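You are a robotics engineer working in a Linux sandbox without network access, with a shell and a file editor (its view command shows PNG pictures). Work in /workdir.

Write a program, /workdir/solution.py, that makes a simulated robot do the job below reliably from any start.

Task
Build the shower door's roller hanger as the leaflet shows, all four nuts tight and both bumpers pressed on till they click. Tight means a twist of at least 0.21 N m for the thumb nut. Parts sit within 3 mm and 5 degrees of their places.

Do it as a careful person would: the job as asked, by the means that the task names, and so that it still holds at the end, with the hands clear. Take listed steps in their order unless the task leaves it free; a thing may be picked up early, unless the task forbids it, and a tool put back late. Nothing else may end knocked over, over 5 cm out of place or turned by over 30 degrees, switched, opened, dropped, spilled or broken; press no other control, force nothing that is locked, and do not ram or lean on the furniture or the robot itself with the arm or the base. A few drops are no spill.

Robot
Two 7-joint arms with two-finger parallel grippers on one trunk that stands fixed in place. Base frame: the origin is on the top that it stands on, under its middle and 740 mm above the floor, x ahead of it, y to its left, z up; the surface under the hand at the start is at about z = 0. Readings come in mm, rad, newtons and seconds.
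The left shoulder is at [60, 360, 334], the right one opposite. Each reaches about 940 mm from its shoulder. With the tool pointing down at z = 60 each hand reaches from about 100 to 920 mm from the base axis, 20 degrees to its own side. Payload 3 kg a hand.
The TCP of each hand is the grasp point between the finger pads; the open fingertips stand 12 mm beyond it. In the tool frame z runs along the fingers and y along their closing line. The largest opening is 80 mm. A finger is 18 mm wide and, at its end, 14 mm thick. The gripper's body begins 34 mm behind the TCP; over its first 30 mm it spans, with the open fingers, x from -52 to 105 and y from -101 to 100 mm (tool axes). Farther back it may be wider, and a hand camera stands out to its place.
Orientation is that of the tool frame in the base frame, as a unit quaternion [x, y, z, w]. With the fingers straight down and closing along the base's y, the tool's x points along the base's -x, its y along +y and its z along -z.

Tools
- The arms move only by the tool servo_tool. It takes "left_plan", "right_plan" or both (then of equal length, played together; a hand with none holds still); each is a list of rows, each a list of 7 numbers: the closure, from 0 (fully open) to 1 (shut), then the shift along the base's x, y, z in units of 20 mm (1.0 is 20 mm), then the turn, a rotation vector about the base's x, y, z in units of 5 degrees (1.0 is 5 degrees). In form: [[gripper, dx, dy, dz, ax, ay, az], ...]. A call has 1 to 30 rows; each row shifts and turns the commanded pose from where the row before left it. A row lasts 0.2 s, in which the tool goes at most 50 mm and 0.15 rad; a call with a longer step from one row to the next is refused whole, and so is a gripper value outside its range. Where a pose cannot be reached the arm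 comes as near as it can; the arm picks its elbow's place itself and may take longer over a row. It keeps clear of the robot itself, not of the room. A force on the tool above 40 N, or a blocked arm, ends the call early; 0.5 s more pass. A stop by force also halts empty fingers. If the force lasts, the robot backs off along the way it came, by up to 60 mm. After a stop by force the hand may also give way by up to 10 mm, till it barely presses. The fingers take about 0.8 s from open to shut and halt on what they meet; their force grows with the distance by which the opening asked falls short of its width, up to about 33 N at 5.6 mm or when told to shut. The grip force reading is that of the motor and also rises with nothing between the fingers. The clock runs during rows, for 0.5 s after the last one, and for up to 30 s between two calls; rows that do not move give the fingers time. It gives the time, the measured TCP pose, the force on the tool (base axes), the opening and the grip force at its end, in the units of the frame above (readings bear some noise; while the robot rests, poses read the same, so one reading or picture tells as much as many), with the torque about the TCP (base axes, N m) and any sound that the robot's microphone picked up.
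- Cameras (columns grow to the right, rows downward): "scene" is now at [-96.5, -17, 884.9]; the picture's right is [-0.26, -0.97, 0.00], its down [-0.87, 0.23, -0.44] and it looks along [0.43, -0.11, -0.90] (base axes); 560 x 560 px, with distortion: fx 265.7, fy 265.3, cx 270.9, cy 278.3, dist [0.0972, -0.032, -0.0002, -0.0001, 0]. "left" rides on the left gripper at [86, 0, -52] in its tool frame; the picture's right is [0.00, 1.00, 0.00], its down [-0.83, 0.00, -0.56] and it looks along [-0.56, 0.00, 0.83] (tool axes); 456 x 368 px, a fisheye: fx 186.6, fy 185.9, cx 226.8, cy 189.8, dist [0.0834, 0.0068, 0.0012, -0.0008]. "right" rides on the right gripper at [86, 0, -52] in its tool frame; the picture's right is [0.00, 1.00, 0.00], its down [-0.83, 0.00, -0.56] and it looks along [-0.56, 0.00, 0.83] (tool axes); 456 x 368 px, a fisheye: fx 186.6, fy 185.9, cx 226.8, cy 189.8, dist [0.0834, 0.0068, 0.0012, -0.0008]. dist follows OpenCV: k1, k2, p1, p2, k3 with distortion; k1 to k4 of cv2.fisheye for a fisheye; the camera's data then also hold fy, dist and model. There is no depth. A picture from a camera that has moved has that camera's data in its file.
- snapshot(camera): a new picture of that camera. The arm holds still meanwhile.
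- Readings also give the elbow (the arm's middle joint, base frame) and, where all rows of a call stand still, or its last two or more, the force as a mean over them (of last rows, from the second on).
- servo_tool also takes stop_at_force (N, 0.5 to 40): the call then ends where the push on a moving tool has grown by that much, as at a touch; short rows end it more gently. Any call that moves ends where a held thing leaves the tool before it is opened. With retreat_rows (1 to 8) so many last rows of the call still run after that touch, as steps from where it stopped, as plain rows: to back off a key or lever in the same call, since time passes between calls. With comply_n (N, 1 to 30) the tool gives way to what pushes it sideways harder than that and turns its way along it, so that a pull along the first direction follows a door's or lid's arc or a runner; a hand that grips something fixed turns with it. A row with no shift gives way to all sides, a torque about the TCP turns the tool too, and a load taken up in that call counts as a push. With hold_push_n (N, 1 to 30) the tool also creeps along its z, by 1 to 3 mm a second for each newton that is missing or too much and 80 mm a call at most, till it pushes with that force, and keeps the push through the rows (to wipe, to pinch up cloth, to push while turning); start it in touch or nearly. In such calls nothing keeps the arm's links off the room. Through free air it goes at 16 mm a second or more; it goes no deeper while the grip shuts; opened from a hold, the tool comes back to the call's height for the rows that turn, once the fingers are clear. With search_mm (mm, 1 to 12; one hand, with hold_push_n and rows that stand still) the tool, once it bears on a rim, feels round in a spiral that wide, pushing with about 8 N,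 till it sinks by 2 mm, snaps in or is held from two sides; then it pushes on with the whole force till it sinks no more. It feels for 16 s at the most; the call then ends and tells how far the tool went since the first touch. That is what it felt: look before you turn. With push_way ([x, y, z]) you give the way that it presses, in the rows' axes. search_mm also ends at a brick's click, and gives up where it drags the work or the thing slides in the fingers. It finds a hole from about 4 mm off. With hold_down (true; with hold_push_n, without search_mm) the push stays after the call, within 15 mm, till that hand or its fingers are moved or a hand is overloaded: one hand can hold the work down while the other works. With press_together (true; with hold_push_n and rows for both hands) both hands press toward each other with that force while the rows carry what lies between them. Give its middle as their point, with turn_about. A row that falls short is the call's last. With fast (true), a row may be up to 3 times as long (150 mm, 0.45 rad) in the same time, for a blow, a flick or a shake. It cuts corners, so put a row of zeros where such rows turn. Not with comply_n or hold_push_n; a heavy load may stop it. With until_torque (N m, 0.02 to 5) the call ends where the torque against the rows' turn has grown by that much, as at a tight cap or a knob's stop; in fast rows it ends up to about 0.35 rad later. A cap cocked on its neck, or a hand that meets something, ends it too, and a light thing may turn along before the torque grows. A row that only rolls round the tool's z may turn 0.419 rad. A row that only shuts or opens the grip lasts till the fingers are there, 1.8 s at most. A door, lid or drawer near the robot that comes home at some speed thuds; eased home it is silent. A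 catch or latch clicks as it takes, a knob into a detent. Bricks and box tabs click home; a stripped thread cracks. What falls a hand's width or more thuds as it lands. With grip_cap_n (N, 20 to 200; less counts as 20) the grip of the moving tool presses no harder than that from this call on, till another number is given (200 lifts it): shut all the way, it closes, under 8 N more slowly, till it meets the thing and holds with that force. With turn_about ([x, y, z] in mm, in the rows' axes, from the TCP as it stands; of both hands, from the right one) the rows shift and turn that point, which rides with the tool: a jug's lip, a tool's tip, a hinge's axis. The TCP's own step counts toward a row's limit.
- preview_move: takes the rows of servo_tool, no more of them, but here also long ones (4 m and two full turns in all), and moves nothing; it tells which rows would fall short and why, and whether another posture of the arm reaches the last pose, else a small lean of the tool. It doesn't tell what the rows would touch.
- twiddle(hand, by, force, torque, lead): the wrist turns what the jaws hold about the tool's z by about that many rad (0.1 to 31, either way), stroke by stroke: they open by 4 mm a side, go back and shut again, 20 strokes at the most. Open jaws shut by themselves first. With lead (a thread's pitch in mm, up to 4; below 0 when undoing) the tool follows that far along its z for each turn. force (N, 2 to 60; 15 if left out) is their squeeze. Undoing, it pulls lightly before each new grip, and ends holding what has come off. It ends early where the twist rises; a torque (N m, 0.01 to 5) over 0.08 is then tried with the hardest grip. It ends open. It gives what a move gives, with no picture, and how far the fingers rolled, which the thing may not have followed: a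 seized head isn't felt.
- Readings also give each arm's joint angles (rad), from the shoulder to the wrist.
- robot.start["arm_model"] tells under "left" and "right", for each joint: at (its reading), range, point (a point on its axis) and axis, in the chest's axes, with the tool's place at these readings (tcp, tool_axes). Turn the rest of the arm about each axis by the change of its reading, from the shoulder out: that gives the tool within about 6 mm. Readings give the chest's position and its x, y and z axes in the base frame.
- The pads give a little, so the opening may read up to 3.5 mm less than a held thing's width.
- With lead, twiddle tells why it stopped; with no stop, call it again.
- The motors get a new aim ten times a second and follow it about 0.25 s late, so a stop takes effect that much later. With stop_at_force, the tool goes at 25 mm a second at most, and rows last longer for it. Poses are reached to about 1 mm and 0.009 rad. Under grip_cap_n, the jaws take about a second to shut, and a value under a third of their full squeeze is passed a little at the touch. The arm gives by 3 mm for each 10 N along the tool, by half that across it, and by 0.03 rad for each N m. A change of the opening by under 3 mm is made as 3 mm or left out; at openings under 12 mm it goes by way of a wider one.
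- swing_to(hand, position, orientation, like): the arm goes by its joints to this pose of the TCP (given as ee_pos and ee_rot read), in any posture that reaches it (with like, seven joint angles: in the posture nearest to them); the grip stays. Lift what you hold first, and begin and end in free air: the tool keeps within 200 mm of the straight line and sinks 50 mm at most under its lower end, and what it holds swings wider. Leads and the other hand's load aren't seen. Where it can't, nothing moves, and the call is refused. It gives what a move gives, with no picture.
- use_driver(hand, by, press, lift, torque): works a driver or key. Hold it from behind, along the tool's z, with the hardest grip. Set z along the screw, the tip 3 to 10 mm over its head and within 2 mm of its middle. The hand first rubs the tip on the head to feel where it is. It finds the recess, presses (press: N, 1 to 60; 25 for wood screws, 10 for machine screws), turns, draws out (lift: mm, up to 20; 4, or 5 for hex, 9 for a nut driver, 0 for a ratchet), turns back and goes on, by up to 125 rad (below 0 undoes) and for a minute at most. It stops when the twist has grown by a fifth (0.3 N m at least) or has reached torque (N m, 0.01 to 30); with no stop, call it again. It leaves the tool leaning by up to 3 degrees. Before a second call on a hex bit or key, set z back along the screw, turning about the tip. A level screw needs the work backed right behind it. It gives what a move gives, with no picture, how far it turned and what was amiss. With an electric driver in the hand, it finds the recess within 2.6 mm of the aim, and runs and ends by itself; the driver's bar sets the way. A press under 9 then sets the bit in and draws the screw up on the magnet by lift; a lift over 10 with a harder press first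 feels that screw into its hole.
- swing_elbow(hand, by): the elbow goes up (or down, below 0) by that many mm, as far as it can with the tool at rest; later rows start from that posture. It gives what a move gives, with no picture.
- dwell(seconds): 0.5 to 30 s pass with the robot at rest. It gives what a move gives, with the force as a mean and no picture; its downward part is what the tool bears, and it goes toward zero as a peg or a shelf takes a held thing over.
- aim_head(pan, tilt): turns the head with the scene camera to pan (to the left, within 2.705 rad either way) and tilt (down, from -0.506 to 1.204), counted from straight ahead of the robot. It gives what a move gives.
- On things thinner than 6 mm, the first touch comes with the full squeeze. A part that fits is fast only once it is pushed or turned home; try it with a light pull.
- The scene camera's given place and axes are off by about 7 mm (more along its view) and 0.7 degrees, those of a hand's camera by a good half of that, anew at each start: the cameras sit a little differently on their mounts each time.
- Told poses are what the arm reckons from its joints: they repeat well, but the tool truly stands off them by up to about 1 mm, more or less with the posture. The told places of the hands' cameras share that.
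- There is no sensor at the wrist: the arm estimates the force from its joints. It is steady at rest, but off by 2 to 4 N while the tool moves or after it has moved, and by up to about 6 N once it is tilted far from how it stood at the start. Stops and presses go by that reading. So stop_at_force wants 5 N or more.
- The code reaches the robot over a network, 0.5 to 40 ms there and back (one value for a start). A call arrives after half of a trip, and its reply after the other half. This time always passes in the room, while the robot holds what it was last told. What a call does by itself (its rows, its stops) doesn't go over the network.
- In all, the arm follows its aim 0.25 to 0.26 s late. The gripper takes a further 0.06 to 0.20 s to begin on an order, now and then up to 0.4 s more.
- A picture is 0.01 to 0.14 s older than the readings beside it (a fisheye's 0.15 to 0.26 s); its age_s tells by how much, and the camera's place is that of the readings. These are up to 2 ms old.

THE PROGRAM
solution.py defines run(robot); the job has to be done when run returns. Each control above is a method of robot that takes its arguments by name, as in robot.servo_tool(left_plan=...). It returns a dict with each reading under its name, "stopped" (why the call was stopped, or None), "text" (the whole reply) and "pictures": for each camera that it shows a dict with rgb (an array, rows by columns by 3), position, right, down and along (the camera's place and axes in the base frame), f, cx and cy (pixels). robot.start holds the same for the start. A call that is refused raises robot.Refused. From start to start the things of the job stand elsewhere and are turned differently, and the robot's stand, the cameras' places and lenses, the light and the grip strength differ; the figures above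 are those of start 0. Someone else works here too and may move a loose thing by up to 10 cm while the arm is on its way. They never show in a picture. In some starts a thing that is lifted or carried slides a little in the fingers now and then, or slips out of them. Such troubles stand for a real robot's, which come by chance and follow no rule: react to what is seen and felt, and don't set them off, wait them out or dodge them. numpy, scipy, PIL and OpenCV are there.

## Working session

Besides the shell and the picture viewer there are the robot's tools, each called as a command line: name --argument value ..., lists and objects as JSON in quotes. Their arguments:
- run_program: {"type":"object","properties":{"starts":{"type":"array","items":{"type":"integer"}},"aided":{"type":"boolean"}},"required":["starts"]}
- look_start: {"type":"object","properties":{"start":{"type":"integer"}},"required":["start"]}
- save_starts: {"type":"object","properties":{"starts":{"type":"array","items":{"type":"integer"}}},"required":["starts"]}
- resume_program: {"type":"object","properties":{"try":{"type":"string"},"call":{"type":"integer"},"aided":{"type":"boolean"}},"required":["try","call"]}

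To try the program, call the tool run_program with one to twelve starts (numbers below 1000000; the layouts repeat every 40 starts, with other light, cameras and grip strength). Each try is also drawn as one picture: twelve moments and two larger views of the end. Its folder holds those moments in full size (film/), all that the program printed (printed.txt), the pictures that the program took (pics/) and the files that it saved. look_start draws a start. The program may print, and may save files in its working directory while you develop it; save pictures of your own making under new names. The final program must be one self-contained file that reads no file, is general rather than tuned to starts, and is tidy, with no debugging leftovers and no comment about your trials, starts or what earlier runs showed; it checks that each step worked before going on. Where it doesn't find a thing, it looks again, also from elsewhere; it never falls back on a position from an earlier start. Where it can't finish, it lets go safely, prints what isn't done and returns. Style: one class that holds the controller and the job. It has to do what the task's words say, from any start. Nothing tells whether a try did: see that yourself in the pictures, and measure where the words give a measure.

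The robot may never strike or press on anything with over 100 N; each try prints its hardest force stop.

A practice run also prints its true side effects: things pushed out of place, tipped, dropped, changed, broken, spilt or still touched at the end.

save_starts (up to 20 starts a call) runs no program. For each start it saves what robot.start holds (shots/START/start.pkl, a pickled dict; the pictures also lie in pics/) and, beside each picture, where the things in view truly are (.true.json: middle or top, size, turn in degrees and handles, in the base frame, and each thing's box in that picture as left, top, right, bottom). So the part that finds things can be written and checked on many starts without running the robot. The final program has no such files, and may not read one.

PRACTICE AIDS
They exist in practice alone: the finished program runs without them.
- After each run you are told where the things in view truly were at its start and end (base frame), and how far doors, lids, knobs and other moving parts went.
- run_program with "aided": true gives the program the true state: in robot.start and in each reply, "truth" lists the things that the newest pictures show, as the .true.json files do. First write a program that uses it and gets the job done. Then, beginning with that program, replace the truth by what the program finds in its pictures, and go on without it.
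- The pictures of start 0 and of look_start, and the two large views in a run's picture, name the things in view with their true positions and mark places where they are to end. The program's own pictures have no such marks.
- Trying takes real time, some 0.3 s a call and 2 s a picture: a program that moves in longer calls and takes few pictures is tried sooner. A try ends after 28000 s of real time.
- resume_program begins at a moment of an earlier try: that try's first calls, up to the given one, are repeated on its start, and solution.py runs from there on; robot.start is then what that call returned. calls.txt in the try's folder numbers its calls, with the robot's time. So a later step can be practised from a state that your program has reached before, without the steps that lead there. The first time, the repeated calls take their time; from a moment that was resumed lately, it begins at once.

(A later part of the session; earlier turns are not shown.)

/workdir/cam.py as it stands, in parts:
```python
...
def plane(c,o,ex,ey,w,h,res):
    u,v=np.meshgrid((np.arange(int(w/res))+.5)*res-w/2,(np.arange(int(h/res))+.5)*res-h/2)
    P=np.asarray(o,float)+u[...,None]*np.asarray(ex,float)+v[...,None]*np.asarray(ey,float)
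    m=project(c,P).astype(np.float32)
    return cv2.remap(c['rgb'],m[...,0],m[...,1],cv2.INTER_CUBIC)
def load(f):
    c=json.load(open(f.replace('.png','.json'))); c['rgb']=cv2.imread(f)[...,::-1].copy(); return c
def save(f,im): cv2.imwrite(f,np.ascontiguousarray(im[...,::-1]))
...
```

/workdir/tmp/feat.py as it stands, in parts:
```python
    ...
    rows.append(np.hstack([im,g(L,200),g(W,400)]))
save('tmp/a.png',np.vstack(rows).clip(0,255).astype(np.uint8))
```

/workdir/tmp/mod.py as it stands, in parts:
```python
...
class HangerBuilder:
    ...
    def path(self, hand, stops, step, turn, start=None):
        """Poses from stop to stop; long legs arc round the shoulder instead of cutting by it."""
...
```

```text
truly, at the start (base frame, mm): gasket strip middle [299.0, -358.0, 14.0], turned -111.0 degrees; clamp bar middle [364.0, -384.0, 15.0], turned -111.0 degrees; axle bush middle [162.0, 290.0, 10.0], turned 178.0 degrees; door roller middle [120.0, 86.0, 8.0], turned 28.0 degrees; thick washer middle [463.0, 146.0, 21.0], turned -83.0 degrees; pane sleeve middle [495.0, 206.0, 5.0], turned 114.0 degrees; axle bush middle [462.0, 15.0, 10.0], turned 41.0 degrees; door roller middle [360.0, 374.0, 8.0], turned 161.0 degrees; thick washer middle [470.0, 86.0, 21.0], turned -83.0 degrees; pane sleeve middle [298.0, 357.0, 5.0], turned 44.0 degrees; thumb nut middle [296.0, 130.0, 6.0], turned -35.0 degrees; thumb nut middle [140.0, -202.0, 6.0], turned -93.0 degrees; end bumper middle [156.0, -135.0, 9.0], turned -101.0 degrees; thumb nut middle [226.0, -279.0, 6.0], turned -2.0 degrees; thumb nut middle [465.0, -72.0, 6.0], turned 12.0 degrees; end bumper middle [234.0, -165.0, 9.0], turned -80.0 degrees
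truly, at the end (base frame, mm): gasket strip middle [299.0, -358.0, 14.0], turned -111.0 degrees; axle bush middle [162.0, 290.0, 10.0], turned 178.0 degrees; door roller middle [120.0, 86.0, 8.0], turned 28.0 degrees; thick washer middle [463.0, 146.0, 21.0], turned -83.0 degrees; pane sleeve middle [495.0, 206.0, 5.0], turned 114.0 degrees; axle bush middle [462.0, 15.0, 10.0], turned 41.0 degrees; door roller middle [360.0, 374.0, 8.0], turned 161.0 degrees; thick washer middle [470.0, 86.0, 21.0], turned -83.0 degrees; pane sleeve middle [298.0, 357.0, 5.0], turned 44.0 degrees; thumb nut middle [296.0, 130.0, 6.0], turned -35.0 degrees; thumb nut middle [140.0, -202.0, 6.0], turned -93.0 degrees; end bumper middle [156.0, -135.0, 9.0], turned -101.0 degrees; thumb nut middle [226.0, -279.0, 6.0], turned -2.0 degrees; thumb nut middle [465.0, -72.0, 6.0], turned 12.0 degrees; end bumper middle [234.0, -165.0, 9.0], turned -80.0 degrees; peg block middle [466.0, 116.0, 12.0], turned -83.0 degrees
plate [340. -40.] leaflet [ 5.84e+02 -4.40e+01 -3.00e-02] 0.79
clamp bar [364.0, -384.0] 10 prev 2 ('left', array([-111.,  -15.]), np.float64(2.0)) cpu 0.2
gasket strip [299.0, -358.0] 5 prev 1 ('left', array([-111.,  -30.]), np.float64(1.1)) cpu 0.2
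thumb nut [226.0, -279.0] 63 prev 43 ('left', array([-135.,  -15.]), np.float64(0.7)) cpu 1.1
thumb nut [140.0, -202.0] 15 prev 1 ('left', array([-135.,    0.]), np.float64(3.2)) cpu 0.0
end bumper [234.0, -165.0] 1 prev 1 ('left', array([-80.,   0.]), np.float64(1.0)) cpu 0.0
end bumper [156.0, -135.0] 1 prev 1 ('left', array([-281.,    0.]), np.float64(5.8)) cpu 0.0
thumb nut [465.0, -72.0] 43 prev 1 ('left', array([-225.,    0.]), np.float64(0.7)) cpu 0.0
axle bush [462.0, 15.0] 43 prev 1 ('left', array([-195.,    0.]), np.float64(0.5)) cpu 0.0
door roller [120.0, 86.0] 68 prev 2 ('right', array([15., 45.]), np.float64(4.0)) cpu 0.2
thick washer [470.0, 86.0] 43 prev 1 ('right', array([30.,  0.]), np.float64(0.3)) cpu 0.0
thumb nut [296.0, 130.0] 43 prev 1 ('right', array([30.,  0.]), np.float64(0.3)) cpu 0.0
thick washer [463.0, 146.0] 43 prev 1 ('right', array([30.,  0.]), np.float64(0.2)) cpu 0.0
pane sleeve [495.0, 206.0] 44 prev 1 ('right', array([30.,  0.]), np.float64(0.2)) cpu 0.0
axle bush [162.0, 290.0] 17 prev 18 None cpu 0.4
pane sleeve [298.0, 357.0] 71 prev 1 ('right', array([-30.,  15.]), np.float64(2.4)) cpu 4.3
door roller [360.0, 374.0] 22 prev 1 ('right', array([15.,  0.]), np.float64(4.1)) cpu 0.0

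start 58: the program ran to its end; ended at 174 s after 148 calls; force stops 0; side effects: none; picture: runs/013_start58/film.png
truly, at the start (base frame, mm): gasket strip middle [336.0, -285.0, 14.0], turned -123.0 degrees; clamp bar middle [395.0, -323.0, 15.0], turned -123.0 degrees; axle bush middle [392.0, 443.0, 10.0], turned 85.0 degrees; door roller middle [176.0, 43.0, 8.0], turned 161.0 degrees; thick washer middle [418.0, 233.0, 21.0], turned -68.0 degrees; pane sleeve middle [510.0, 128.0, 5.0], turned 60.0 degrees; axle bush middle [241.0, 354.0, 10.0], turned -24.0 degrees; door roller middle [335.0, 273.0, 8.0], turned -125.0 degrees; thick washer middle [440.0, 177.0, 21.0], turned -68.0 degrees; thumb nut middle [515.0, -121.0, 6.0], turned -105.0 degrees; thumb nut middle [251.0, 114.0, 6.0], turned 144.0 degrees; end bumper middle [154.0, -169.0, 9.0], turned 178.0 degrees; thumb nut middle [184.0, -341.0, 6.0], turned -109.0 degrees; thumb nut middle [221.0, -110.0, 6.0], turned 84.0 degrees; end bumper middle [115.0, -109.0, 9.0], turned -103.0 degrees; peg block middle [429.0, 205.0, 12.0], turned -68.0 degrees
truly, at the end (base frame, mm): gasket strip middle [336.0, -285.0, 14.0], turned -123.0 degrees; clamp bar middle [395.0, -323.0, 15.0], turned -123.0 degrees; axle bush middle [392.0, 443.0, 10.0], turned 85.0 degrees; door roller middle [176.0, 43.0, 8.0], turned 161.0 degrees; thick washer middle [418.0, 233.0, 21.0], turned -68.0 degrees; pane sleeve middle [510.0, 128.0, 5.0], turned 60.0 degrees; axle bush middle [241.0, 354.0, 10.0], turned -24.0 degrees; door roller middle [335.0, 273.0, 8.0], turned -125.0 degrees; thick washer middle [440.0, 177.0, 21.0], turned -68.0 degrees; pane sleeve middle [245.0, 209.0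, 5.0], turned -100.0 degrees; thumb nut middle [515.0, -121.0, 6.0], turned -105.0 degrees; thumb nut middle [251.0, 114.0, 6.0], turned 144.0 degrees; end bumper middle [154.0, -169.0, 9.0], turned 178.0 degrees; thumb nut middle [184.0, -341.0, 6.0], turned -109.0 degrees; thumb nut middle [221.0, -110.0, 6.0], turned 84.0 degrees; end bumper middle [115.0, -109.0, 9.0], turned -103.0 degrees
plate [338. -40.] leaflet [564. -24.   0.] 0.8
thumb nut [184.0, -341.0] 14 prev 13 None cpu 1.0
clamp bar [395.0, -323.0] 2 prev 1 ('left', array([-123.,    0.]), np.float64(1.4)) cpu 0.1
gasket strip [336.0, -285.0] 1 prev 1 ('left', array([-123.,    0.]), np.float64(0.1)) cpu 0.0
end bumper [154.0, -169.0] 1 prev 2 ('left', array([-2.,  0.]), np.float64(3.0)) cpu 0.0
thumb nut [515.0, -121.0] 10 prev 1 ('left', array([-0.,  0.]), np.float64(1.2)) cpu 0.0
thumb nut [221.0, -110.0] 22 prev 1 ('left', array([-105.,    0.]), np.float64(0.4)) cpu 0.0
end bumper [115.0, -109.0] 2 prev 1 ('left', array([-103.,   15.]), np.float64(5.3)) cpu 0.0
door roller [176.0, 43.0] 43 prev 1 ('left', array([-165.,    0.]), np.float64(2.5)) cpu 0.1
thumb nut [251.0, 114.0] 44 prev 2 ('right', array([0., 0.]), np.float64(1.3)) cpu 0.1
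pane sleeve [510.0, 128.0] 10 prev 1 ('right', array([0., 0.]), np.float64(1.0)) cpu 0.0
thick washer [440.0, 177.0] 44 prev 1 ('right', array([45.,  0.]), np.float64(0.3)) cpu 0.0
pane sleeve [245.0, 209.0] 21 prev 1 ('right', array([105.,   0.]), np.float64(1.6)) cpu 0.0
thick washer [418.0, 233.0] 43 prev 1 ('right', array([105.,   0.]), np.float64(0.0)) cpu 0.0
door roller [335.0, 273.0] 22 prev 1 ('right', array([105.,   0.]), np.float64(0.0)) cpu 0.0
axle bush [241.0, 354.0] 39 prev 1 ('right', array([165., -30.]), np.float64(2.0)) cpu 0.2
axle bush [392.0, 443.0] 21 prev 2 ('left', array([-30.,   0.]), np.float64(3.0)) cpu 0.1

start 62: the program ran to its end; ended at 307 s after 314 calls; force stops 98, the hardest at 88 N; side effects: none; picture: runs/013_start62/film.png
truly, at the start (base frame, mm): gasket strip middle [98.0, -182.0, 14.0], turned -130.0 degrees; clamp bar middle [152.0, -227.0, 15.0], turned -130.0 degrees; axle bush middle [612.0, 268.0, 10.0], turned 26.0 degrees; door roller middle [505.0, 149.0, 8.0], turned -68.0 degrees; thick washer middle [438.0, 52.0, 21.0], turned -127.0 degrees; pane sleeve middle [454.0, 331.0, 5.0], turned 65.0 degrees; axle bush middle [182.0, 165.0, 10.0], turned -111.0 degrees; door roller middle [323.0, 138.0, 8.0], turned 118.0 degrees; thick washer middle [402.0, 4.0, 21.0], turned -127.0 degrees; pane sleeve middle [271.0, 365.0, 5.0], turned 144.0 degrees; thumb nut middle [6.0, -188.0, 6.0], turned -13.0 degrees; thumb nut middle [-12.0, -95.0, 6.0], turned -12.0 degrees; end bumper middle [29.0, -141.0, 9.0], turned 83.0 degrees; thumb nut middle [288.0, -76.0, 6.0], turned -129.0 degrees; thumb nut middle [-112.0, 60.0, 6.0], turned -105.0 degrees; end bumper middle [11.0, 142.0, 9.0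], turned -126.0 degrees
truly, at the end (base frame, mm): gasket strip middle [98.0, -182.0, 14.0], turned -130.0 degrees; clamp bar middle [152.0, -227.0, 15.0], turned -130.0 degrees; axle bush middle [407.0, 540.0, 10.0], turned -176.0 degrees; door roller middle [311.0, 455.0, 8.0], turned 84.0 degrees; thick washer middle [282.0, 413.0, 21.0], turned -131.0 degrees; pane sleeve middle [342.0, 467.0, 5.0], turned 124.0 degrees; axle bush middle [182.0, 165.0, 10.0], turned -111.0 degrees; door roller middle [246.0, 193.0, 8.0], turned 168.0 degrees; thick washer middle [243.0, 368.0, 21.0], turned -130.0 degrees; pane sleeve middle [233.0, 403.0, 5.0], turned 165.0 degrees; thumb nut middle [6.0, -188.0, 6.0], turned -13.0 degrees; thumb nut middle [-12.0, -95.0, 6.0], turned -12.0 degrees; end bumper middle [29.0, -141.0, 9.0], turned 83.0 degrees; thumb nut middle [288.0, -76.0, 6.0], turned -129.0 degrees; thumb nut middle [-112.0, 60.0, 6.0], turned -105.0 degrees; end bumper middle [11.0, 142.0, 9.0], turned -126.0 degrees
plate [150.   8.] leaflet [ 380.   -140.     -0.42] 0.44
no view right s0
no view right s1
clamp bar [152.0, -227.0] 1 prev 3 ('left', array([-130.,    0.]), np.float64(4.8)) cpu 0.3
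thumb nut [6.0, -188.0] 1 prev 2 None cpu 0.5
gasket strip [98.0, -182.0] 1 prev 2 ('left', array([-130.,    0.]), np.float64(6.1)) cpu 0.1
end bumper [29.0, -141.0] 0 prev 0 None cpu 0.0
thumb nut [-12.0, -95.0] 2 prev 3 None cpu 0.7
thumb nut [288.0, -76.0] 43 prev 2 ('left', array([30.,  0.]), np.float64(1.3)) cpu 0.1
thick washer [402.0, 4.0] 8 prev 2 ('left', array([-15.,   0.]), np.float64(1.6)) cpu 0.1
thick washer [438.0, 52.0] 4 prev 2 ('left', array([-15.,   0.]), np.float64(2.2)) cpu 0.1
thumb nut [-112.0, 60.0] 22 prev 18 None cpu 5.5
door roller [323.0, 138.0] 43 prev 1 ('right', array([45.,  0.]), np.float64(0.3)) cpu 0.1
end bumper [11.0, 142.0] 0 prev 0 None cpu 0.0
door roller [505.0, 149.0] 32 prev 1 ('right', array([45.,  0.]), np.float64(0.2)) cpu 0.0
axle bush [182.0, 165.0] 21 prev 1 ('right', array([105.,   0.]), np.float64(1.7)) cpu 0.0
axle bush [612.0, 268.0] 22 prev 2 ('left', array([-0.,  0.]), np.float64(1.1)) cpu 0.2
pane sleeve [454.0, 331.0] 22 prev 2 ('left', array([-15.,   0.]), np.float64(0.8)) cpu 0.1
pane sleeve [271.0, 365.0] 64 prev 22 ('left', array([-15.,  45.]), np.float64(2.4)) cpu 0.9

start 40: the program ran to its end; ended at 147 s after 128 calls; force stops 0; side effects: none; picture: runs/013_start40/film.png
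truly, at the start (base frame, mm): gasket strip middle [325.0, -281.0, 14.0], turned -91.0 degrees; clamp bar middle [395.0, -283.0, 15.0], turned -91.0 degrees; axle bush middle [465.0, 257.0, 10.0], turned -117.0 degrees; door roller middle [423.0, 183.0, 8.0], turned 113.0 degrees; thick washer middle [435.0, 107.0, 21.0], turned -84.0 degrees; pane sleeve middle [414.0, 282.0, 5.0], turned 167.0 degrees; axle bush middle [237.0, 57.0, 10.0], turned -16.0 degrees; door roller middle [197.0, -107.0, 8.0], turned 2.0 degrees; thick washer middle [441.0, 47.0, 21.0], turned -84.0 degrees; pane sleeve middle [268.0, 146.0, 5.0], turned -109.0 degrees; thumb nut middle [327.0, -389.0, 6.0], turned 104.0 degrees; thumb nut middle [465.0, -104.0, 6.0], turned -98.0 degrees; end bumper middle [201.0, -277.0, 9.0], turned 81.0 degrees; thumb nut middle [206.0, -469.0, 6.0], turned 0.0 degrees; thumb nut middle [110.0, -103.0, 6.0], turned -27.0 degrees; end bumper middle [234.0, -221.0, 9.0], turned 51.0 degrees
truly, at the end (base frame, mm): gasket strip middle [325.0, -281.0, 14.0], turned -91.0 degrees; clamp bar middle [395.0, -283.0, 15.0], turned -91.0 degrees; axle bush middle [465.0, 257.0, 10.0], turned -117.0 degrees; door roller middle [423.0, 183.0, 8.0], turned 113.0 degrees; thick washer middle [435.0, 107.0, 21.0], turned -84.0 degrees; pane sleeve middle [414.0, 282.0, 5.0], turned 167.0 degrees; axle bush middle [237.0, 57.0, 10.0], turned -16.0 degrees; door roller middle [197.0, -107.0, 8.0], turned 2.0 degrees; thick washer middle [441.0, 47.0, 21.0], turned -84.0 degrees; pane sleeve middle [268.0, 146.0, 5.0], turned -109.0 degrees; thumb nut middle [327.0, -389.0, 6.0], turned 104.0 degrees; thumb nut middle [465.0, -104.0, 6.0], turned -98.0 degrees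; end bumper middle [201.0, -277.0, 9.0], turned 81.0 degrees; thumb nut middle [206.0, -469.0, 6.0], turned 0.0 degrees; thumb nut middle [110.0, -103.0, 6.0], turned -27.0 degrees; end bumper middle [234.0, -221.0, 9.0], turned 51.0 degrees
plate [332. -50.] leaflet [ 5.64e+02  8.00e+00 -5.00e-02] 0.81
thumb nut [206.0, -469.0] 21 prev 1 ('right', array([-30.,  45.]), np.float64(3.7)) cpu 0.2
thumb nut [327.0, -389.0] 71 prev 2 ('left', array([-120.,  -15.]), np.float64(2.1)) cpu 0.3
clamp bar [395.0, -283.0] 3 prev 1 ('left', array([-91.,   0.]), np.float64(0.2)) cpu 0.0
gasket strip [325.0, -281.0] 2 prev 1 ('left', array([-91.,   0.]), np.float64(0.4)) cpu 0.0
end bumper [201.0, -277.0] 0 prev 0 None cpu 0.0
end bumper [234.0, -221.0] 1 prev 1 ('left', array([-129.,    0.]), np.float64(2.1)) cpu 0.0
door roller [197.0, -107.0] 21 prev 1 ('left', array([-135.,    0.]), np.float64(0.5)) cpu 0.1
thumb nut [465.0, -104.0] 43 prev 1 ('left', array([-30.,   0.]), np.float64(0.6)) cpu 0.1
thumb nut [110.0, -103.0] 49 prev 1 ('left', array([ 0., 30.]), np.float64(2.8)) cpu 0.2
thick washer [441.0, 47.0] 43 prev 1 ('left', array([-75.,   0.]), np.float64(0.3)) cpu 0.0
axle bush [237.0, 57.0] 43 prev 2 ('right', array([0., 0.]), np.float64(1.3)) cpu 0.1
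thick washer [435.0, 107.0] 44 prev 1 ('right', array([75.,  0.]), np.float64(0.3)) cpu 0.0
pane sleeve [268.0, 146.0] 22 prev 1 ('right', array([90.,  0.]), np.float64(0.1)) cpu 0.0
door roller [423.0, 183.0] 44 prev 1 ('right', array([90.,  0.]), np.float64(0.0)) cpu 0.0
axle bush [465.0, 257.0] 42 prev 1 ('right', array([105.,   0.]), np.float64(0.1)) cpu 0.0
pane sleeve [414.0, 282.0] 42 prev 1 ('right', array([105.,   0.]), np.float64(0.0)) cpu 0.0

start 78: the program ran to its end; ended at 163 s after 139 calls; force stops 0; side effects: none; picture: runs/013_start78/film.png
truly, at the start (base frame, mm): gasket strip middle [370.0, -482.0, 14.0], turned -76.0 degrees; clamp bar middle [437.0, -465.0, 15.0], turned -76.0 degrees; axle bush middle [481.0, -250.0, 10.0], turned -65.0 degrees; door roller middle [110.0, -239.0, 8.0], turned -169.0 degrees; thick washer middle [517.0, 35.0, 21.0], turned -111.0 degrees; pane sleeve middle [295.0, 210.0, 5.0], turned 135.0 degrees; axle bush middle [325.0, -68.0, 10.0], turned -38.0 degrees; door roller middle [363.0, 80.0, 8.0], turned -142.0 degrees; thick washer middle [495.0, -21.0, 21.0], turned -111.0 degrees; pane sleeve middle [199.0, -68.0, 5.0], turned -107.0 degrees; thumb nut middle [508.0, -374.0, 6.0], turned 42.0 degrees; thumb nut middle [295.0, -454.0, 6.0], turned 75.0 degrees; end bumper middle [196.0, -525.0, 9.0], turned -73.0 degrees; thumb nut middle [364.0, -610.0, 6.0], turned 58.0 degrees; thumb nut middle [210.0, -404.0, 6.0], turned 100.0 degrees; end bumper middle [156.0, -672.0, 9.0], turned 137.0 degrees
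truly, at the end (base frame, mm): gasket strip middle [370.0, -482.0, 14.0], turned -76.0 degrees; clamp bar middle [437.0, -465.0, 15.0], turned -76.0 degrees; axle bush middle [481.0, -250.0, 10.0], turned -65.0 degrees; door roller middle [110.0, -239.0, 8.0], turned -169.0 degrees; thick washer middle [517.0, 35.0, 21.0], turned -111.0 degrees; pane sleeve middle [295.0, 210.0, 5.0], turned 135.0 degrees; axle bush middle [325.0, -68.0, 10.0], turned -38.0 degrees; door roller middle [363.0, 80.0, 8.0], turned -142.0 degrees; thick washer middle [495.0, -21.0, 21.0], turned -111.0 degrees; pane sleeve middle [199.0, -68.0, 5.0], turned -107.0 degrees; thumb nut middle [508.0, -374.0, 6.0], turned 42.0 degrees; thumb nut middle [295.0, -454.0, 6.0], turned 75.0 degrees; thumb nut middle [210.0, -404.0, 6.0], turned 100.0 degrees; peg block middle [506.0, 7.0, 12.0], turned -111.0 degrees
plate [ 330. -264.] leaflet [ 568. -236.    0.] 0.82
end bumper [156.0, -672.0] 2 prev 1 ('right', array([137., -15.]), np.float64(2.5)) cpu 0.1
thumb nut [364.0, -610.0] 22 prev 1 ('right', array([120.,   0.]), np.float64(1.2)) cpu 0.1
end bumper [196.0, -525.0] 2 prev 1 ('right', array([-73.,  45.]), np.float64(3.2)) cpu 0.0
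gasket strip [370.0, -482.0] 2 prev 1 ('right', array([-76.,   0.]), np.float64(2.6)) cpu 0.0
clamp bar [437.0, -465.0] 2 prev 1 ('right', array([-76.,   0.]), np.float64(1.2)) cpu 0.0
thumb nut [295.0, -454.0] 45 prev 1 ('right', array([-15.,  30.]), np.float64(2.5)) cpu 0.1
thumb nut [210.0, -404.0] 15 prev 1 ('right', array([-30.,  45.]), np.float64(5.0)) cpu 0.2
thumb nut [508.0, -374.0] 5 prev 1 ('right', array([0., 0.]), np.float64(0.6)) cpu 0.0
axle bush [481.0, -250.0] 43 prev 1 ('right', array([30.,  0.]), np.float64(0.2)) cpu 0.0
door roller [110.0, -239.0] 18 prev 8 ('left', array([-120.,  -30.]), np.float64(6.6)) cpu 0.3
axle bush [325.0, -68.0] 42 prev 1 ('left', array([-105.,    0.]), np.float64(0.1)) cpu 0.0
pane sleeve [199.0, -68.0] 43 prev 1 ('left', array([-135.,    0.]), np.float64(1.0)) cpu 0.0
thick washer [495.0, -21.0] 42 prev 1 ('left', array([-45.,   0.]), np.float64(0.5)) cpu 0.0
thick washer [517.0, 35.0] 34 prev 1 ('left', array([-75.,   0.]), np.float64(0.1)) cpu 0.0
door roller [363.0, 80.0] 43 prev 1 ('left', array([-75.,   0.]), np.float64(0.3)) cpu 0.0
pane sleeve [295.0, 210.0] 22 prev 2 ('right', array([105.,   0.]), np.float64(1.4)) cpu 0.1

start 66: the program ran to its end; ended at 142 s after 138 calls; force stops 0; side effects: none; picture: runs/013_start66/film.png
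truly, at the start (base frame, mm): gasket strip middle [401.0, -556.0, 14.0], turned -80.0 degrees; clamp bar middle [470.0, -544.0, 15.0], turned -80.0 degrees; axle bush middle [365.0, 43.0, 10.0], turned -20.0 degrees; door roller middle [184.0, 18.0, 8.0], turned 48.0 degrees; thick washer middle [352.0, -22.0, 21.0], turned -56.0 degrees; pane sleeve middle [89.0, -231.0, 5.0], turned 63.0 degrees; axle bush middle [424.0, 54.0, 10.0], turned 152.0 degrees; door roller middle [561.0, 28.0, 8.0], turned 99.0 degrees; thick washer middle [386.0, -71.0, 21.0], turned -56.0 degrees; pane sleeve middle [254.0, -14.0, 5.0], turned 45.0 degrees; thumb nut middle [461.0, -229.0, 6.0], turned 125.0 degrees; thumb nut middle [141.0, -469.0, 6.0], turned 87.0 degrees; end bumper middle [342.0, -401.0, 9.0], turned 10.0 degrees; thumb nut middle [176.0, -294.0, 6.0], turned 165.0 degrees; thumb nut middle [284.0, -550.0, 6.0], turned -98.0 degrees; end bumper middle [198.0, -544.0, 9.0], turned 18.0 degrees
truly, at the end (base frame, mm): gasket strip middle [401.0, -556.0, 14.0], turned -80.0 degrees; clamp bar middle [470.0, -544.0, 15.0], turned -80.0 degrees; axle bush middle [365.0, 43.0, 10.0], turned -20.0 degrees; door roller middle [184.0, 18.0, 8.0], turned 48.0 degrees; thick washer middle [352.0, -22.0, 21.0], turned -56.0 degrees; pane sleeve middle [89.0, -231.0, 5.0], turned 63.0 degrees; axle bush middle [424.0, 54.0, 10.0], turned 152.0 degrees; door roller middle [561.0, 28.0, 8.0], turned 99.0 degrees; thick washer middle [386.0, -71.0, 21.0], turned -56.0 degrees; pane sleeve middle [254.0, -14.0, 5.0], turned 45.0 degrees; thumb nut middle [461.0, -229.0, 6.0], turned 125.0 degrees; end bumper middle [342.0, -401.0, 9.0], turned 10.0 degrees; thumb nut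 middle [176.0, -294.0, 6.0], turned 165.0 degrees; thumb nut middle [284.0, -550.0, 6.0], turned -98.0 degrees; end bumper middle [198.0, -544.0, 9.0], turned 18.0 degrees; peg block middle [369.0, -47.0, 12.0], turned -56.0 degrees
plate [ 326. -264.] leaflet [ 5.52e+02 -2.88e+02 -1.00e-01] 0.77
gasket strip [401.0, -556.0] 2 prev 1 ('right', array([100.,   0.]), np.float64(1.1)) cpu 0.0
thumb nut [284.0, -550.0] 70 prev 1 ('right', array([-30.,  30.]), np.float64(1.8)) cpu 0.2
clamp bar [470.0, -544.0] 5 prev 1 ('right', array([-80.,  45.]), np.float64(2.2)) cpu 0.0
end bumper [198.0, -544.0] 1 prev 1 ('right', array([-162.,   45.]), np.float64(7.2)) cpu 0.1
thumb nut [141.0, -469.0] 8 prev 1 ('right', array([-90.,  45.]), np.float64(7.6)) cpu 0.2
end bumper [342.0, -401.0] 0 prev 0 None cpu 0.0
thumb nut [176.0, -294.0] 20 prev 11 ('left', array([-120.,  -30.]), np.float64(6.9)) cpu 0.4
pane sleeve [89.0, -231.0] 15 prev 4 ('left', array([-135.,  -30.]), np.float64(5.8)) cpu 0.2
thumb nut [461.0, -229.0] 43 prev 1 ('left', array([-150.,    0.]), np.float64(0.5)) cpu 0.0
thick washer [386.0, -71.0] 44 prev 1 ('left', array([-120.,    0.]), np.float64(0.2)) cpu 0.0
thick washer [352.0, -22.0] 44 prev 1 ('left', array([-105.,    0.]), np.float64(0.1)) cpu 0.0
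pane sleeve [254.0, -14.0] 42 prev 1 ('left', array([-105.,    0.]), np.float64(0.0)) cpu 0.0
door roller [184.0, 18.0] 43 prev 1 ('left', array([-150.,    0.]), np.float64(1.8)) cpu 0.0
door roller [561.0, 28.0] 43 prev 1 ('left', array([-120.,    0.]), np.float64(0.2)) cpu 0.0
axle bush [365.0, 43.0] 43 prev 1 ('left', array([-120.,    0.]), np.float64(0.1)) cpu 0.0
axle bush [424.0, 54.0] 44 prev 1 ('left', array([-105.,    0.]), np.float64(0.1)) cpu 0.0

start 44: the program ran to its end; ended at 208 s after 158 calls; force stops 0; side effects: none; picture: runs/013_start44/film.png
truly, at the start (base frame, mm): gasket strip middle [337.0, -242.0, 14.0], turned -80.0 degrees; clamp bar middle [406.0, -230.0, 15.0], turned -80.0 degrees; axle bush middle [227.0, 500.0, 10.0], turned -2.0 degrees; door roller middle [225.0, 243.0, 8.0], turned 54.0 degrees; thick washer middle [351.0, 372.0, 21.0], turned -125.0 degrees; pane sleeve middle [363.0, 438.0, 5.0], turned -137.0 degrees; axle bush middle [403.0, 114.0, 10.0], turned 95.0 degrees; door roller middle [14.0, 144.0, 8.0], turned 116.0 degrees; thick washer middle [317.0, 323.0, 21.0], turned -125.0 degrees; pane sleeve middle [289.0, 432.0, 5.0], turned -30.0 degrees; thumb nut middle [194.0, -116.0, 6.0], turned 81.0 degrees; thumb nut middle [106.0, -73.0, 6.0], turned 153.0 degrees; end bumper middle [325.0, -101.0, 9.0], turned -76.0 degrees; thumb nut middle [164.0, 78.0, 6.0], turned -84.0 degrees; thumb nut middle [493.0, -203.0, 6.0], turned 1.0 degrees; end bumper middle [160.0, 19.0, 9.0], turned -49.0 degrees
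truly, at the end (base frame, mm): gasket strip middle [337.0, -242.0, 14.0], turned -80.0 degrees; clamp bar middle [406.0, -230.0, 15.0], turned -80.0 degrees; axle bush middle [227.0, 500.0, 10.0], turned -2.0 degrees; door roller middle [225.0, 243.0, 8.0], turned 54.0 degrees; thick washer middle [351.0, 372.0, 21.0], turned -125.0 degrees; pane sleeve middle [363.0, 438.0, 5.0], turned -137.0 degrees; axle bush middle [403.0, 114.0, 10.0], turned 95.0 degrees; door roller middle [14.0, 144.0, 8.0], turned 116.0 degrees; thick washer middle [317.0, 323.0, 21.0], turned -125.0 degrees; pane sleeve middle [289.0, 432.0, 5.0], turned -30.0 degrees; thumb nut middle [194.0, -116.0, 6.0], turned 81.0 degrees; thumb nut middle [106.0, -73.0, 6.0], turned 153.0 degrees; end bumper middle [325.0, -101.0, 9.0], turned -76.0 degrees; thumb nut middle [164.0, 78.0, 6.0], turned -84.0 degrees; thumb nut middle [493.0, -203.0, 6.0], turned 1.0 degrees; end bumper middle [160.0, 19.0, 9.0], turned -49.0 degrees
plate [278.  48.] leaflet [ 4.84e+02  9.60e+01 -5.00e-02] 0.82
gasket strip [337.0, -242.0] 2 prev 2 ('left', array([-80.,   0.]), np.float64(1.3)) cpu 0.1
clamp bar [406.0, -230.0] 4 prev 1 ('left', array([-80.,   0.]), np.float64(0.1)) cpu 0.0
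thumb nut [493.0, -203.0] 16 prev 2 ('right', array([90.,  0.]), np.float64(1.7)) cpu 0.1
thumb nut [194.0, -116.0] 21 prev 2 ('left', array([-60.,   0.]), np.float64(1.7)) cpu 0.1
end bumper [325.0, -101.0] 1 prev 1 ('left', array([-76.,   0.]), np.float64(0.2)) cpu 0.0
thumb nut [106.0, -73.0] 39 prev 1 ('left', array([-60.,  45.]), np.float64(4.6)) cpu 0.2
end bumper [160.0, 19.0] 1 prev 1 ('left', array([-49.,   0.]), np.float64(6.1)) cpu 0.0
thumb nut [164.0, 78.0] 21 prev 2 ('right', array([60.,  0.]), np.float64(4.6)) cpu 0.1
axle bush [403.0, 114.0] 44 prev 1 ('right', array([30.,  0.]), np.float64(0.4)) cpu 0.0
door roller [14.0, 144.0] 9 prev 15 None cpu 1.1
door roller [225.0, 243.0] 21 prev 1 ('right', array([0., 0.]), np.float64(3.9)) cpu 0.1
thick washer [317.0, 323.0] 22 prev 1 ('right', array([0., 0.]), np.float64(2.4)) cpu 0.0
thick washer [351.0, 372.0] 22 prev 1 ('right', array([105.,   0.]), np.float64(3.9)) cpu 0.0
pane sleeve [289.0, 432.0] 46 prev 2 ('left', array([45., 45.]), np.float64(2.8)) cpu 0.2
pane sleeve [363.0, 438.0] 21 prev 1 ('left', array([0., 0.]), np.float64(2.9)) cpu 0.0
axle bush [227.0, 500.0] 32 prev 1 ('left', array([30., 45.]), np.float64(2.4)) cpu 0.2

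start 51: the program ran to its end; ended at 200 s after 144 calls; force stops 0; side effects: none; picture: runs/013_start51/film.png
truly, at the start (base frame, mm): gasket strip middle [369.0, -289.0, 14.0], turned -82.0 degrees; clamp bar middle [439.0, -279.0, 15.0], turned -82.0 degrees; axle bush middle [106.0, -21.0, 10.0], turned 59.0 degrees; door roller middle [341.0, 247.0, 8.0], turned -22.0 degrees; thick washer middle [437.0, 260.0, 21.0], turned -85.0 degrees; pane sleeve middle [296.0, 160.0, 5.0], turned 160.0 degrees; axle bush middle [255.0, 268.0, 10.0], turned -176.0 degrees; door roller middle [168.0, 203.0, 8.0], turned 103.0 degrees; thick washer middle [442.0, 201.0, 21.0], turned -85.0 degrees; pane sleeve middle [520.0, 343.0, 5.0], turned 57.0 degrees; thumb nut middle [236.0, -377.0, 6.0], turned 20.0 degrees; thumb nut middle [504.0, -180.0, 6.0], turned -77.0 degrees; end bumper middle [312.0, -310.0, 9.0], turned -100.0 degrees; thumb nut middle [499.0, -338.0, 6.0], turned 175.0 degrees; thumb nut middle [36.0, -212.0, 6.0], turned 3.0 degrees; end bumper middle [293.0, -371.0, 9.0], turned 156.0 degrees
truly, at the end (base frame, mm): gasket strip middle [369.0, -289.0, 14.0], turned -82.0 degrees; clamp bar middle [439.0, -279.0, 15.0], turned -82.0 degrees; axle bush middle [106.0, -21.0, 10.0], turned 59.0 degrees; door roller middle [341.0, 247.0, 8.0], turned -22.0 degrees; thick washer middle [437.0, 260.0, 21.0], turned -85.0 degrees; pane sleeve middle [296.0, 160.0, 5.0], turned 160.0 degrees; axle bush middle [255.0, 268.0, 10.0], turned -176.0 degrees; door roller middle [168.0, 203.0, 8.0], turned 103.0 degrees; thick washer middle [442.0, 201.0, 21.0], turned -85.0 degrees; pane sleeve middle [520.0, 343.0, 5.0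], turned 57.0 degrees; thumb nut middle [236.0, -377.0, 6.0], turned 20.0 degrees; thumb nut middle [504.0, -180.0, 6.0], turned -77.0 degrees; end bumper middle [312.0, -310.0, 9.0], turned -100.0 degrees; thumb nut middle [499.0, -338.0, 6.0], turned 175.0 degrees; thumb nut middle [36.0, -212.0, 6.0], turned 3.0 degrees; end bumper middle [293.0, -371.0, 9.0], turned 156.0 degrees
plate [344. -54.] leaflet [568. -20.   0.] 0.83
thumb nut [236.0, -377.0] 19 prev 2 ('left', array([30., 30.]), np.float64(3.3)) cpu 0.2
end bumper [293.0, -371.0] 2 prev 2 ('right', array([-24.,  45.]), np.float64(2.9)) cpu 0.3
thumb nut [499.0, -338.0] 14 prev 1 ('right', array([0., 0.]), np.float64(0.3)) cpu 0.0
end bumper [312.0, -310.0] 4 prev 1 ('right', array([80., 30.]), np.float64(4.6)) cpu 0.0
gasket strip [369.0, -289.0] 4 prev 2 ('left', array([-82.,   0.]), np.float64(1.7)) cpu 0.1
clamp bar [439.0, -279.0] 4 prev 1 ('left', array([-82.,   0.]), np.float64(0.1)) cpu 0.0
thumb nut [36.0, -212.0] 5 prev 3 ('right', array([60., 45.]), np.float64(9.1)) cpu 0.2
thumb nut [504.0, -180.0] 18 prev 1 ('right', array([0., 0.]), np.float64(0.5)) cpu 0.0
axle bush [106.0, -21.0] 31 prev 1 ('right', array([180., -30.]), np.float64(6.0)) cpu 0.2
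pane sleeve [296.0, 160.0] 44 prev 1 ('right', array([120.,   0.]), np.float64(0.2)) cpu 0.0
thick washer [442.0, 201.0] 44 prev 1 ('right', array([105.,   0.]), np.float64(0.1)) cpu 0.0
door roller [168.0, 203.0] 22 prev 1 ('right', array([120.,   0.]), np.float64(2.9)) cpu 0.0
door roller [341.0, 247.0] 22 prev 1 ('right', array([120.,   0.]), np.float64(0.0)) cpu 0.0
thick washer [437.0, 260.0] 42 prev 1 ('right', array([105.,   0.]), np.float64(0.1)) cpu 0.0
axle bush [255.0, 268.0] 21 prev 1 ('right', array([105.,   0.]), np.float64(2.3)) cpu 0.0
pane sleeve [520.0, 343.0] 21 prev 2 ('left', array([90.,  0.]), np.float64(1.1)) cpu 0.1

start 56: the program ran to its end; ended at 206 s after 193 calls; force stops 0; side effects: none; picture: runs/013_start56/film.png
truly, at the start (base frame, mm): gasket strip middle [337.0, -352.0, 14.0], turned -95.0 degrees; clamp bar middle [407.0, -359.0, 15.0], turned -95.0 degrees; axle bush middle [237.0, 297.0, 10.0], turned 137.0 degrees; door roller middle [271.0, 131.0, 8.0], turned -172.0 degrees; thick washer middle [551.0, 143.0, 21.0], turned -89.0 degrees; axle bush middle [272.0, 231.0, 10.0], turned -28.0 degrees; door roller middle [444.0, 226.0, 8.0], turned -11.0 degrees; thick washer middle [552.0, 83.0, 21.0], turned -89.0 degrees; pane sleeve middle [364.0, 378.0, 5.0], turned 61.0 degrees; thumb nut middle [376.0, -217.0, 6.0], turned 138.0 degrees; thumb nut middle [405.0, -487.0, 6.0], turned 15.0 degrees; end bumper middle [255.0, -396.0, 9.0], turned 69.0 degrees; thumb nut middle [182.0, -302.0, 6.0], turned -33.0 degrees; thumb nut middle [475.0, -227.0, 6.0], turned 28.0 degrees; end bumper middle [483.0, -357.0, 9.0], turned 138.0 degrees; peg block middle [551.0, 113.0, 12.0], turned -89.0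 degrees
truly, at the end (base frame, mm): gasket strip middle [337.0, -352.0, 14.0], turned -95.0 degrees; clamp bar middle [407.0, -359.0, 15.0], turned -95.0 degrees; axle bush middle [237.0, 297.0, 10.0], turned 137.0 degrees; door roller middle [271.0, 131.0, 8.0], turned -172.0 degrees; thick washer middle [551.0, 143.0, 21.0], turned -89.0 degrees; axle bush middle [272.0, 231.0, 10.0], turned -28.0 degrees; door roller middle [444.0, 226.0, 8.0], turned -11.0 degrees; thick washer middle [552.0, 83.0, 21.0], turned -89.0 degrees; pane sleeve middle [401.0, 414.0, 5.0], turned 60.0 degrees; thumb nut middle [376.0, -217.0, 6.0], turned 138.0 degrees; thumb nut middle [405.0, -487.0, 6.0], turned 15.0 degrees; end bumper middle [255.0, -396.0, 9.0], turned 69.0 degrees; thumb nut middle [182.0, -302.0, 6.0], turned -33.0 degrees; thumb nut middle [475.0, -227.0, 6.0], turned 28.0 degrees; end bumper middle [483.0, -357.0, 9.0], turned 138.0 degrees; peg block middle [551.0, 113.0, 12.0], turned -89.0 degrees
plate [334. -48.] leaflet [ 5.56e+02 -1.72e+02 -5.00e-02] 0.81
thumb nut [405.0, -487.0] 22 prev 1 ('right', array([135.,   0.]), np.float64(1.7)) cpu 0.1
end bumper [255.0, -396.0] 2 prev 3 ('left', array([-111.,  -30.]), np.float64(6.8)) cpu 0.2
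clamp bar [407.0, -359.0] 2 prev 2 ('right', array([-95.,   0.]), np.float64(3.0)) cpu 0.1
end bumper [483.0, -357.0] 1 prev 1 ('right', array([-42.,   0.]), np.float64(2.2)) cpu 0.0
gasket strip [337.0, -352.0] 2 prev 2 ('left', array([-95.,   0.]), np.float64(3.3)) cpu 0.1
thumb nut [182.0, -302.0] 27 prev 6 ('left', array([-150.,  -30.]), np.float64(5.0)) cpu 0.2
thumb nut [475.0, -227.0] 28 prev 1 ('left', array([-30.,   0.]), np.float64(0.7)) cpu 0.0
thumb nut [376.0, -217.0] 43 prev 1 ('left', array([-105.,    0.]), np.float64(0.3)) cpu 0.0
pane sleeve [137.0, 38.0] 19 prev 1 ('left', array([-165.,    0.]), np.float64(5.9)) cpu 0.0
thick washer [552.0, 83.0] 16 prev 1 ('left', array([-90.,   0.]), np.float64(1.8)) cpu 0.0
door roller [271.0, 131.0] 43 prev 2 ('right', array([45.,  0.]), np.float64(1.3)) cpu 0.1
thick washer [551.0, 143.0] 42 prev 1 ('right', array([60.,  0.]), np.float64(0.2)) cpu 0.0
door roller [444.0, 226.0] 43 prev 1 ('right', array([60.,  0.]), np.float64(0.1)) cpu 0.0
axle bush [272.0, 231.0] 22 prev 1 ('right', array([105.,   0.]), np.float64(1.2)) cpu 0.0
axle bush [237.0, 297.0] 60 prev 44 ('right', array([135., -15.]), np.float64(0.7)) cpu 1.1
pane sleeve [364.0, 378.0] 22 prev 2 ('left', array([60.,  0.]), np.float64(3.9)) cpu 0.1
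```

View /workdir/runs/013_start62/film.png

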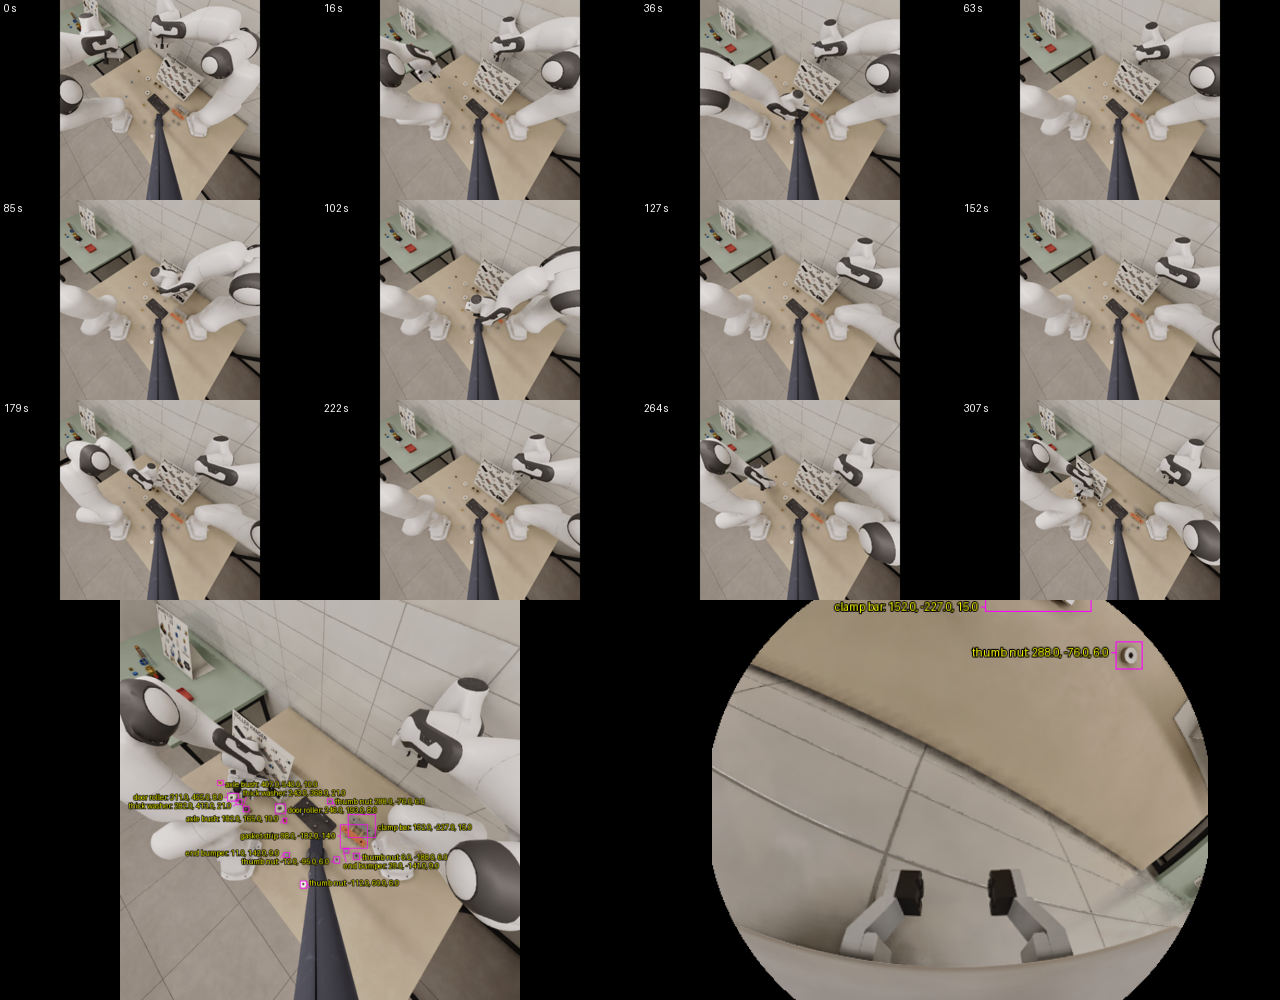

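```bash
cd /workdir; cat > tmp/ortho.py <<'E'
import sys; sys.path.insert(0,'/workdir')
from cam import *
ims=[]
for i in range(20,40):
    c=load(f'shots/{i}/pics/000_scene.png')
    im=plane(c,(300,0,0),(0,-1,0),(-1,0,0),1600,1100,3.6)
    im=np.ascontiguousarray(im); cv2.putText(im,str(i),(3,14),0,.5,(255,0,0),1); ims.append(im)
save('tmp/a.png',np.vstack([np.hstack(ims[i:i+4]) for i in range(0,20,4)]))
E
python3 tmp/ortho.py
```

```text
(no output)
```

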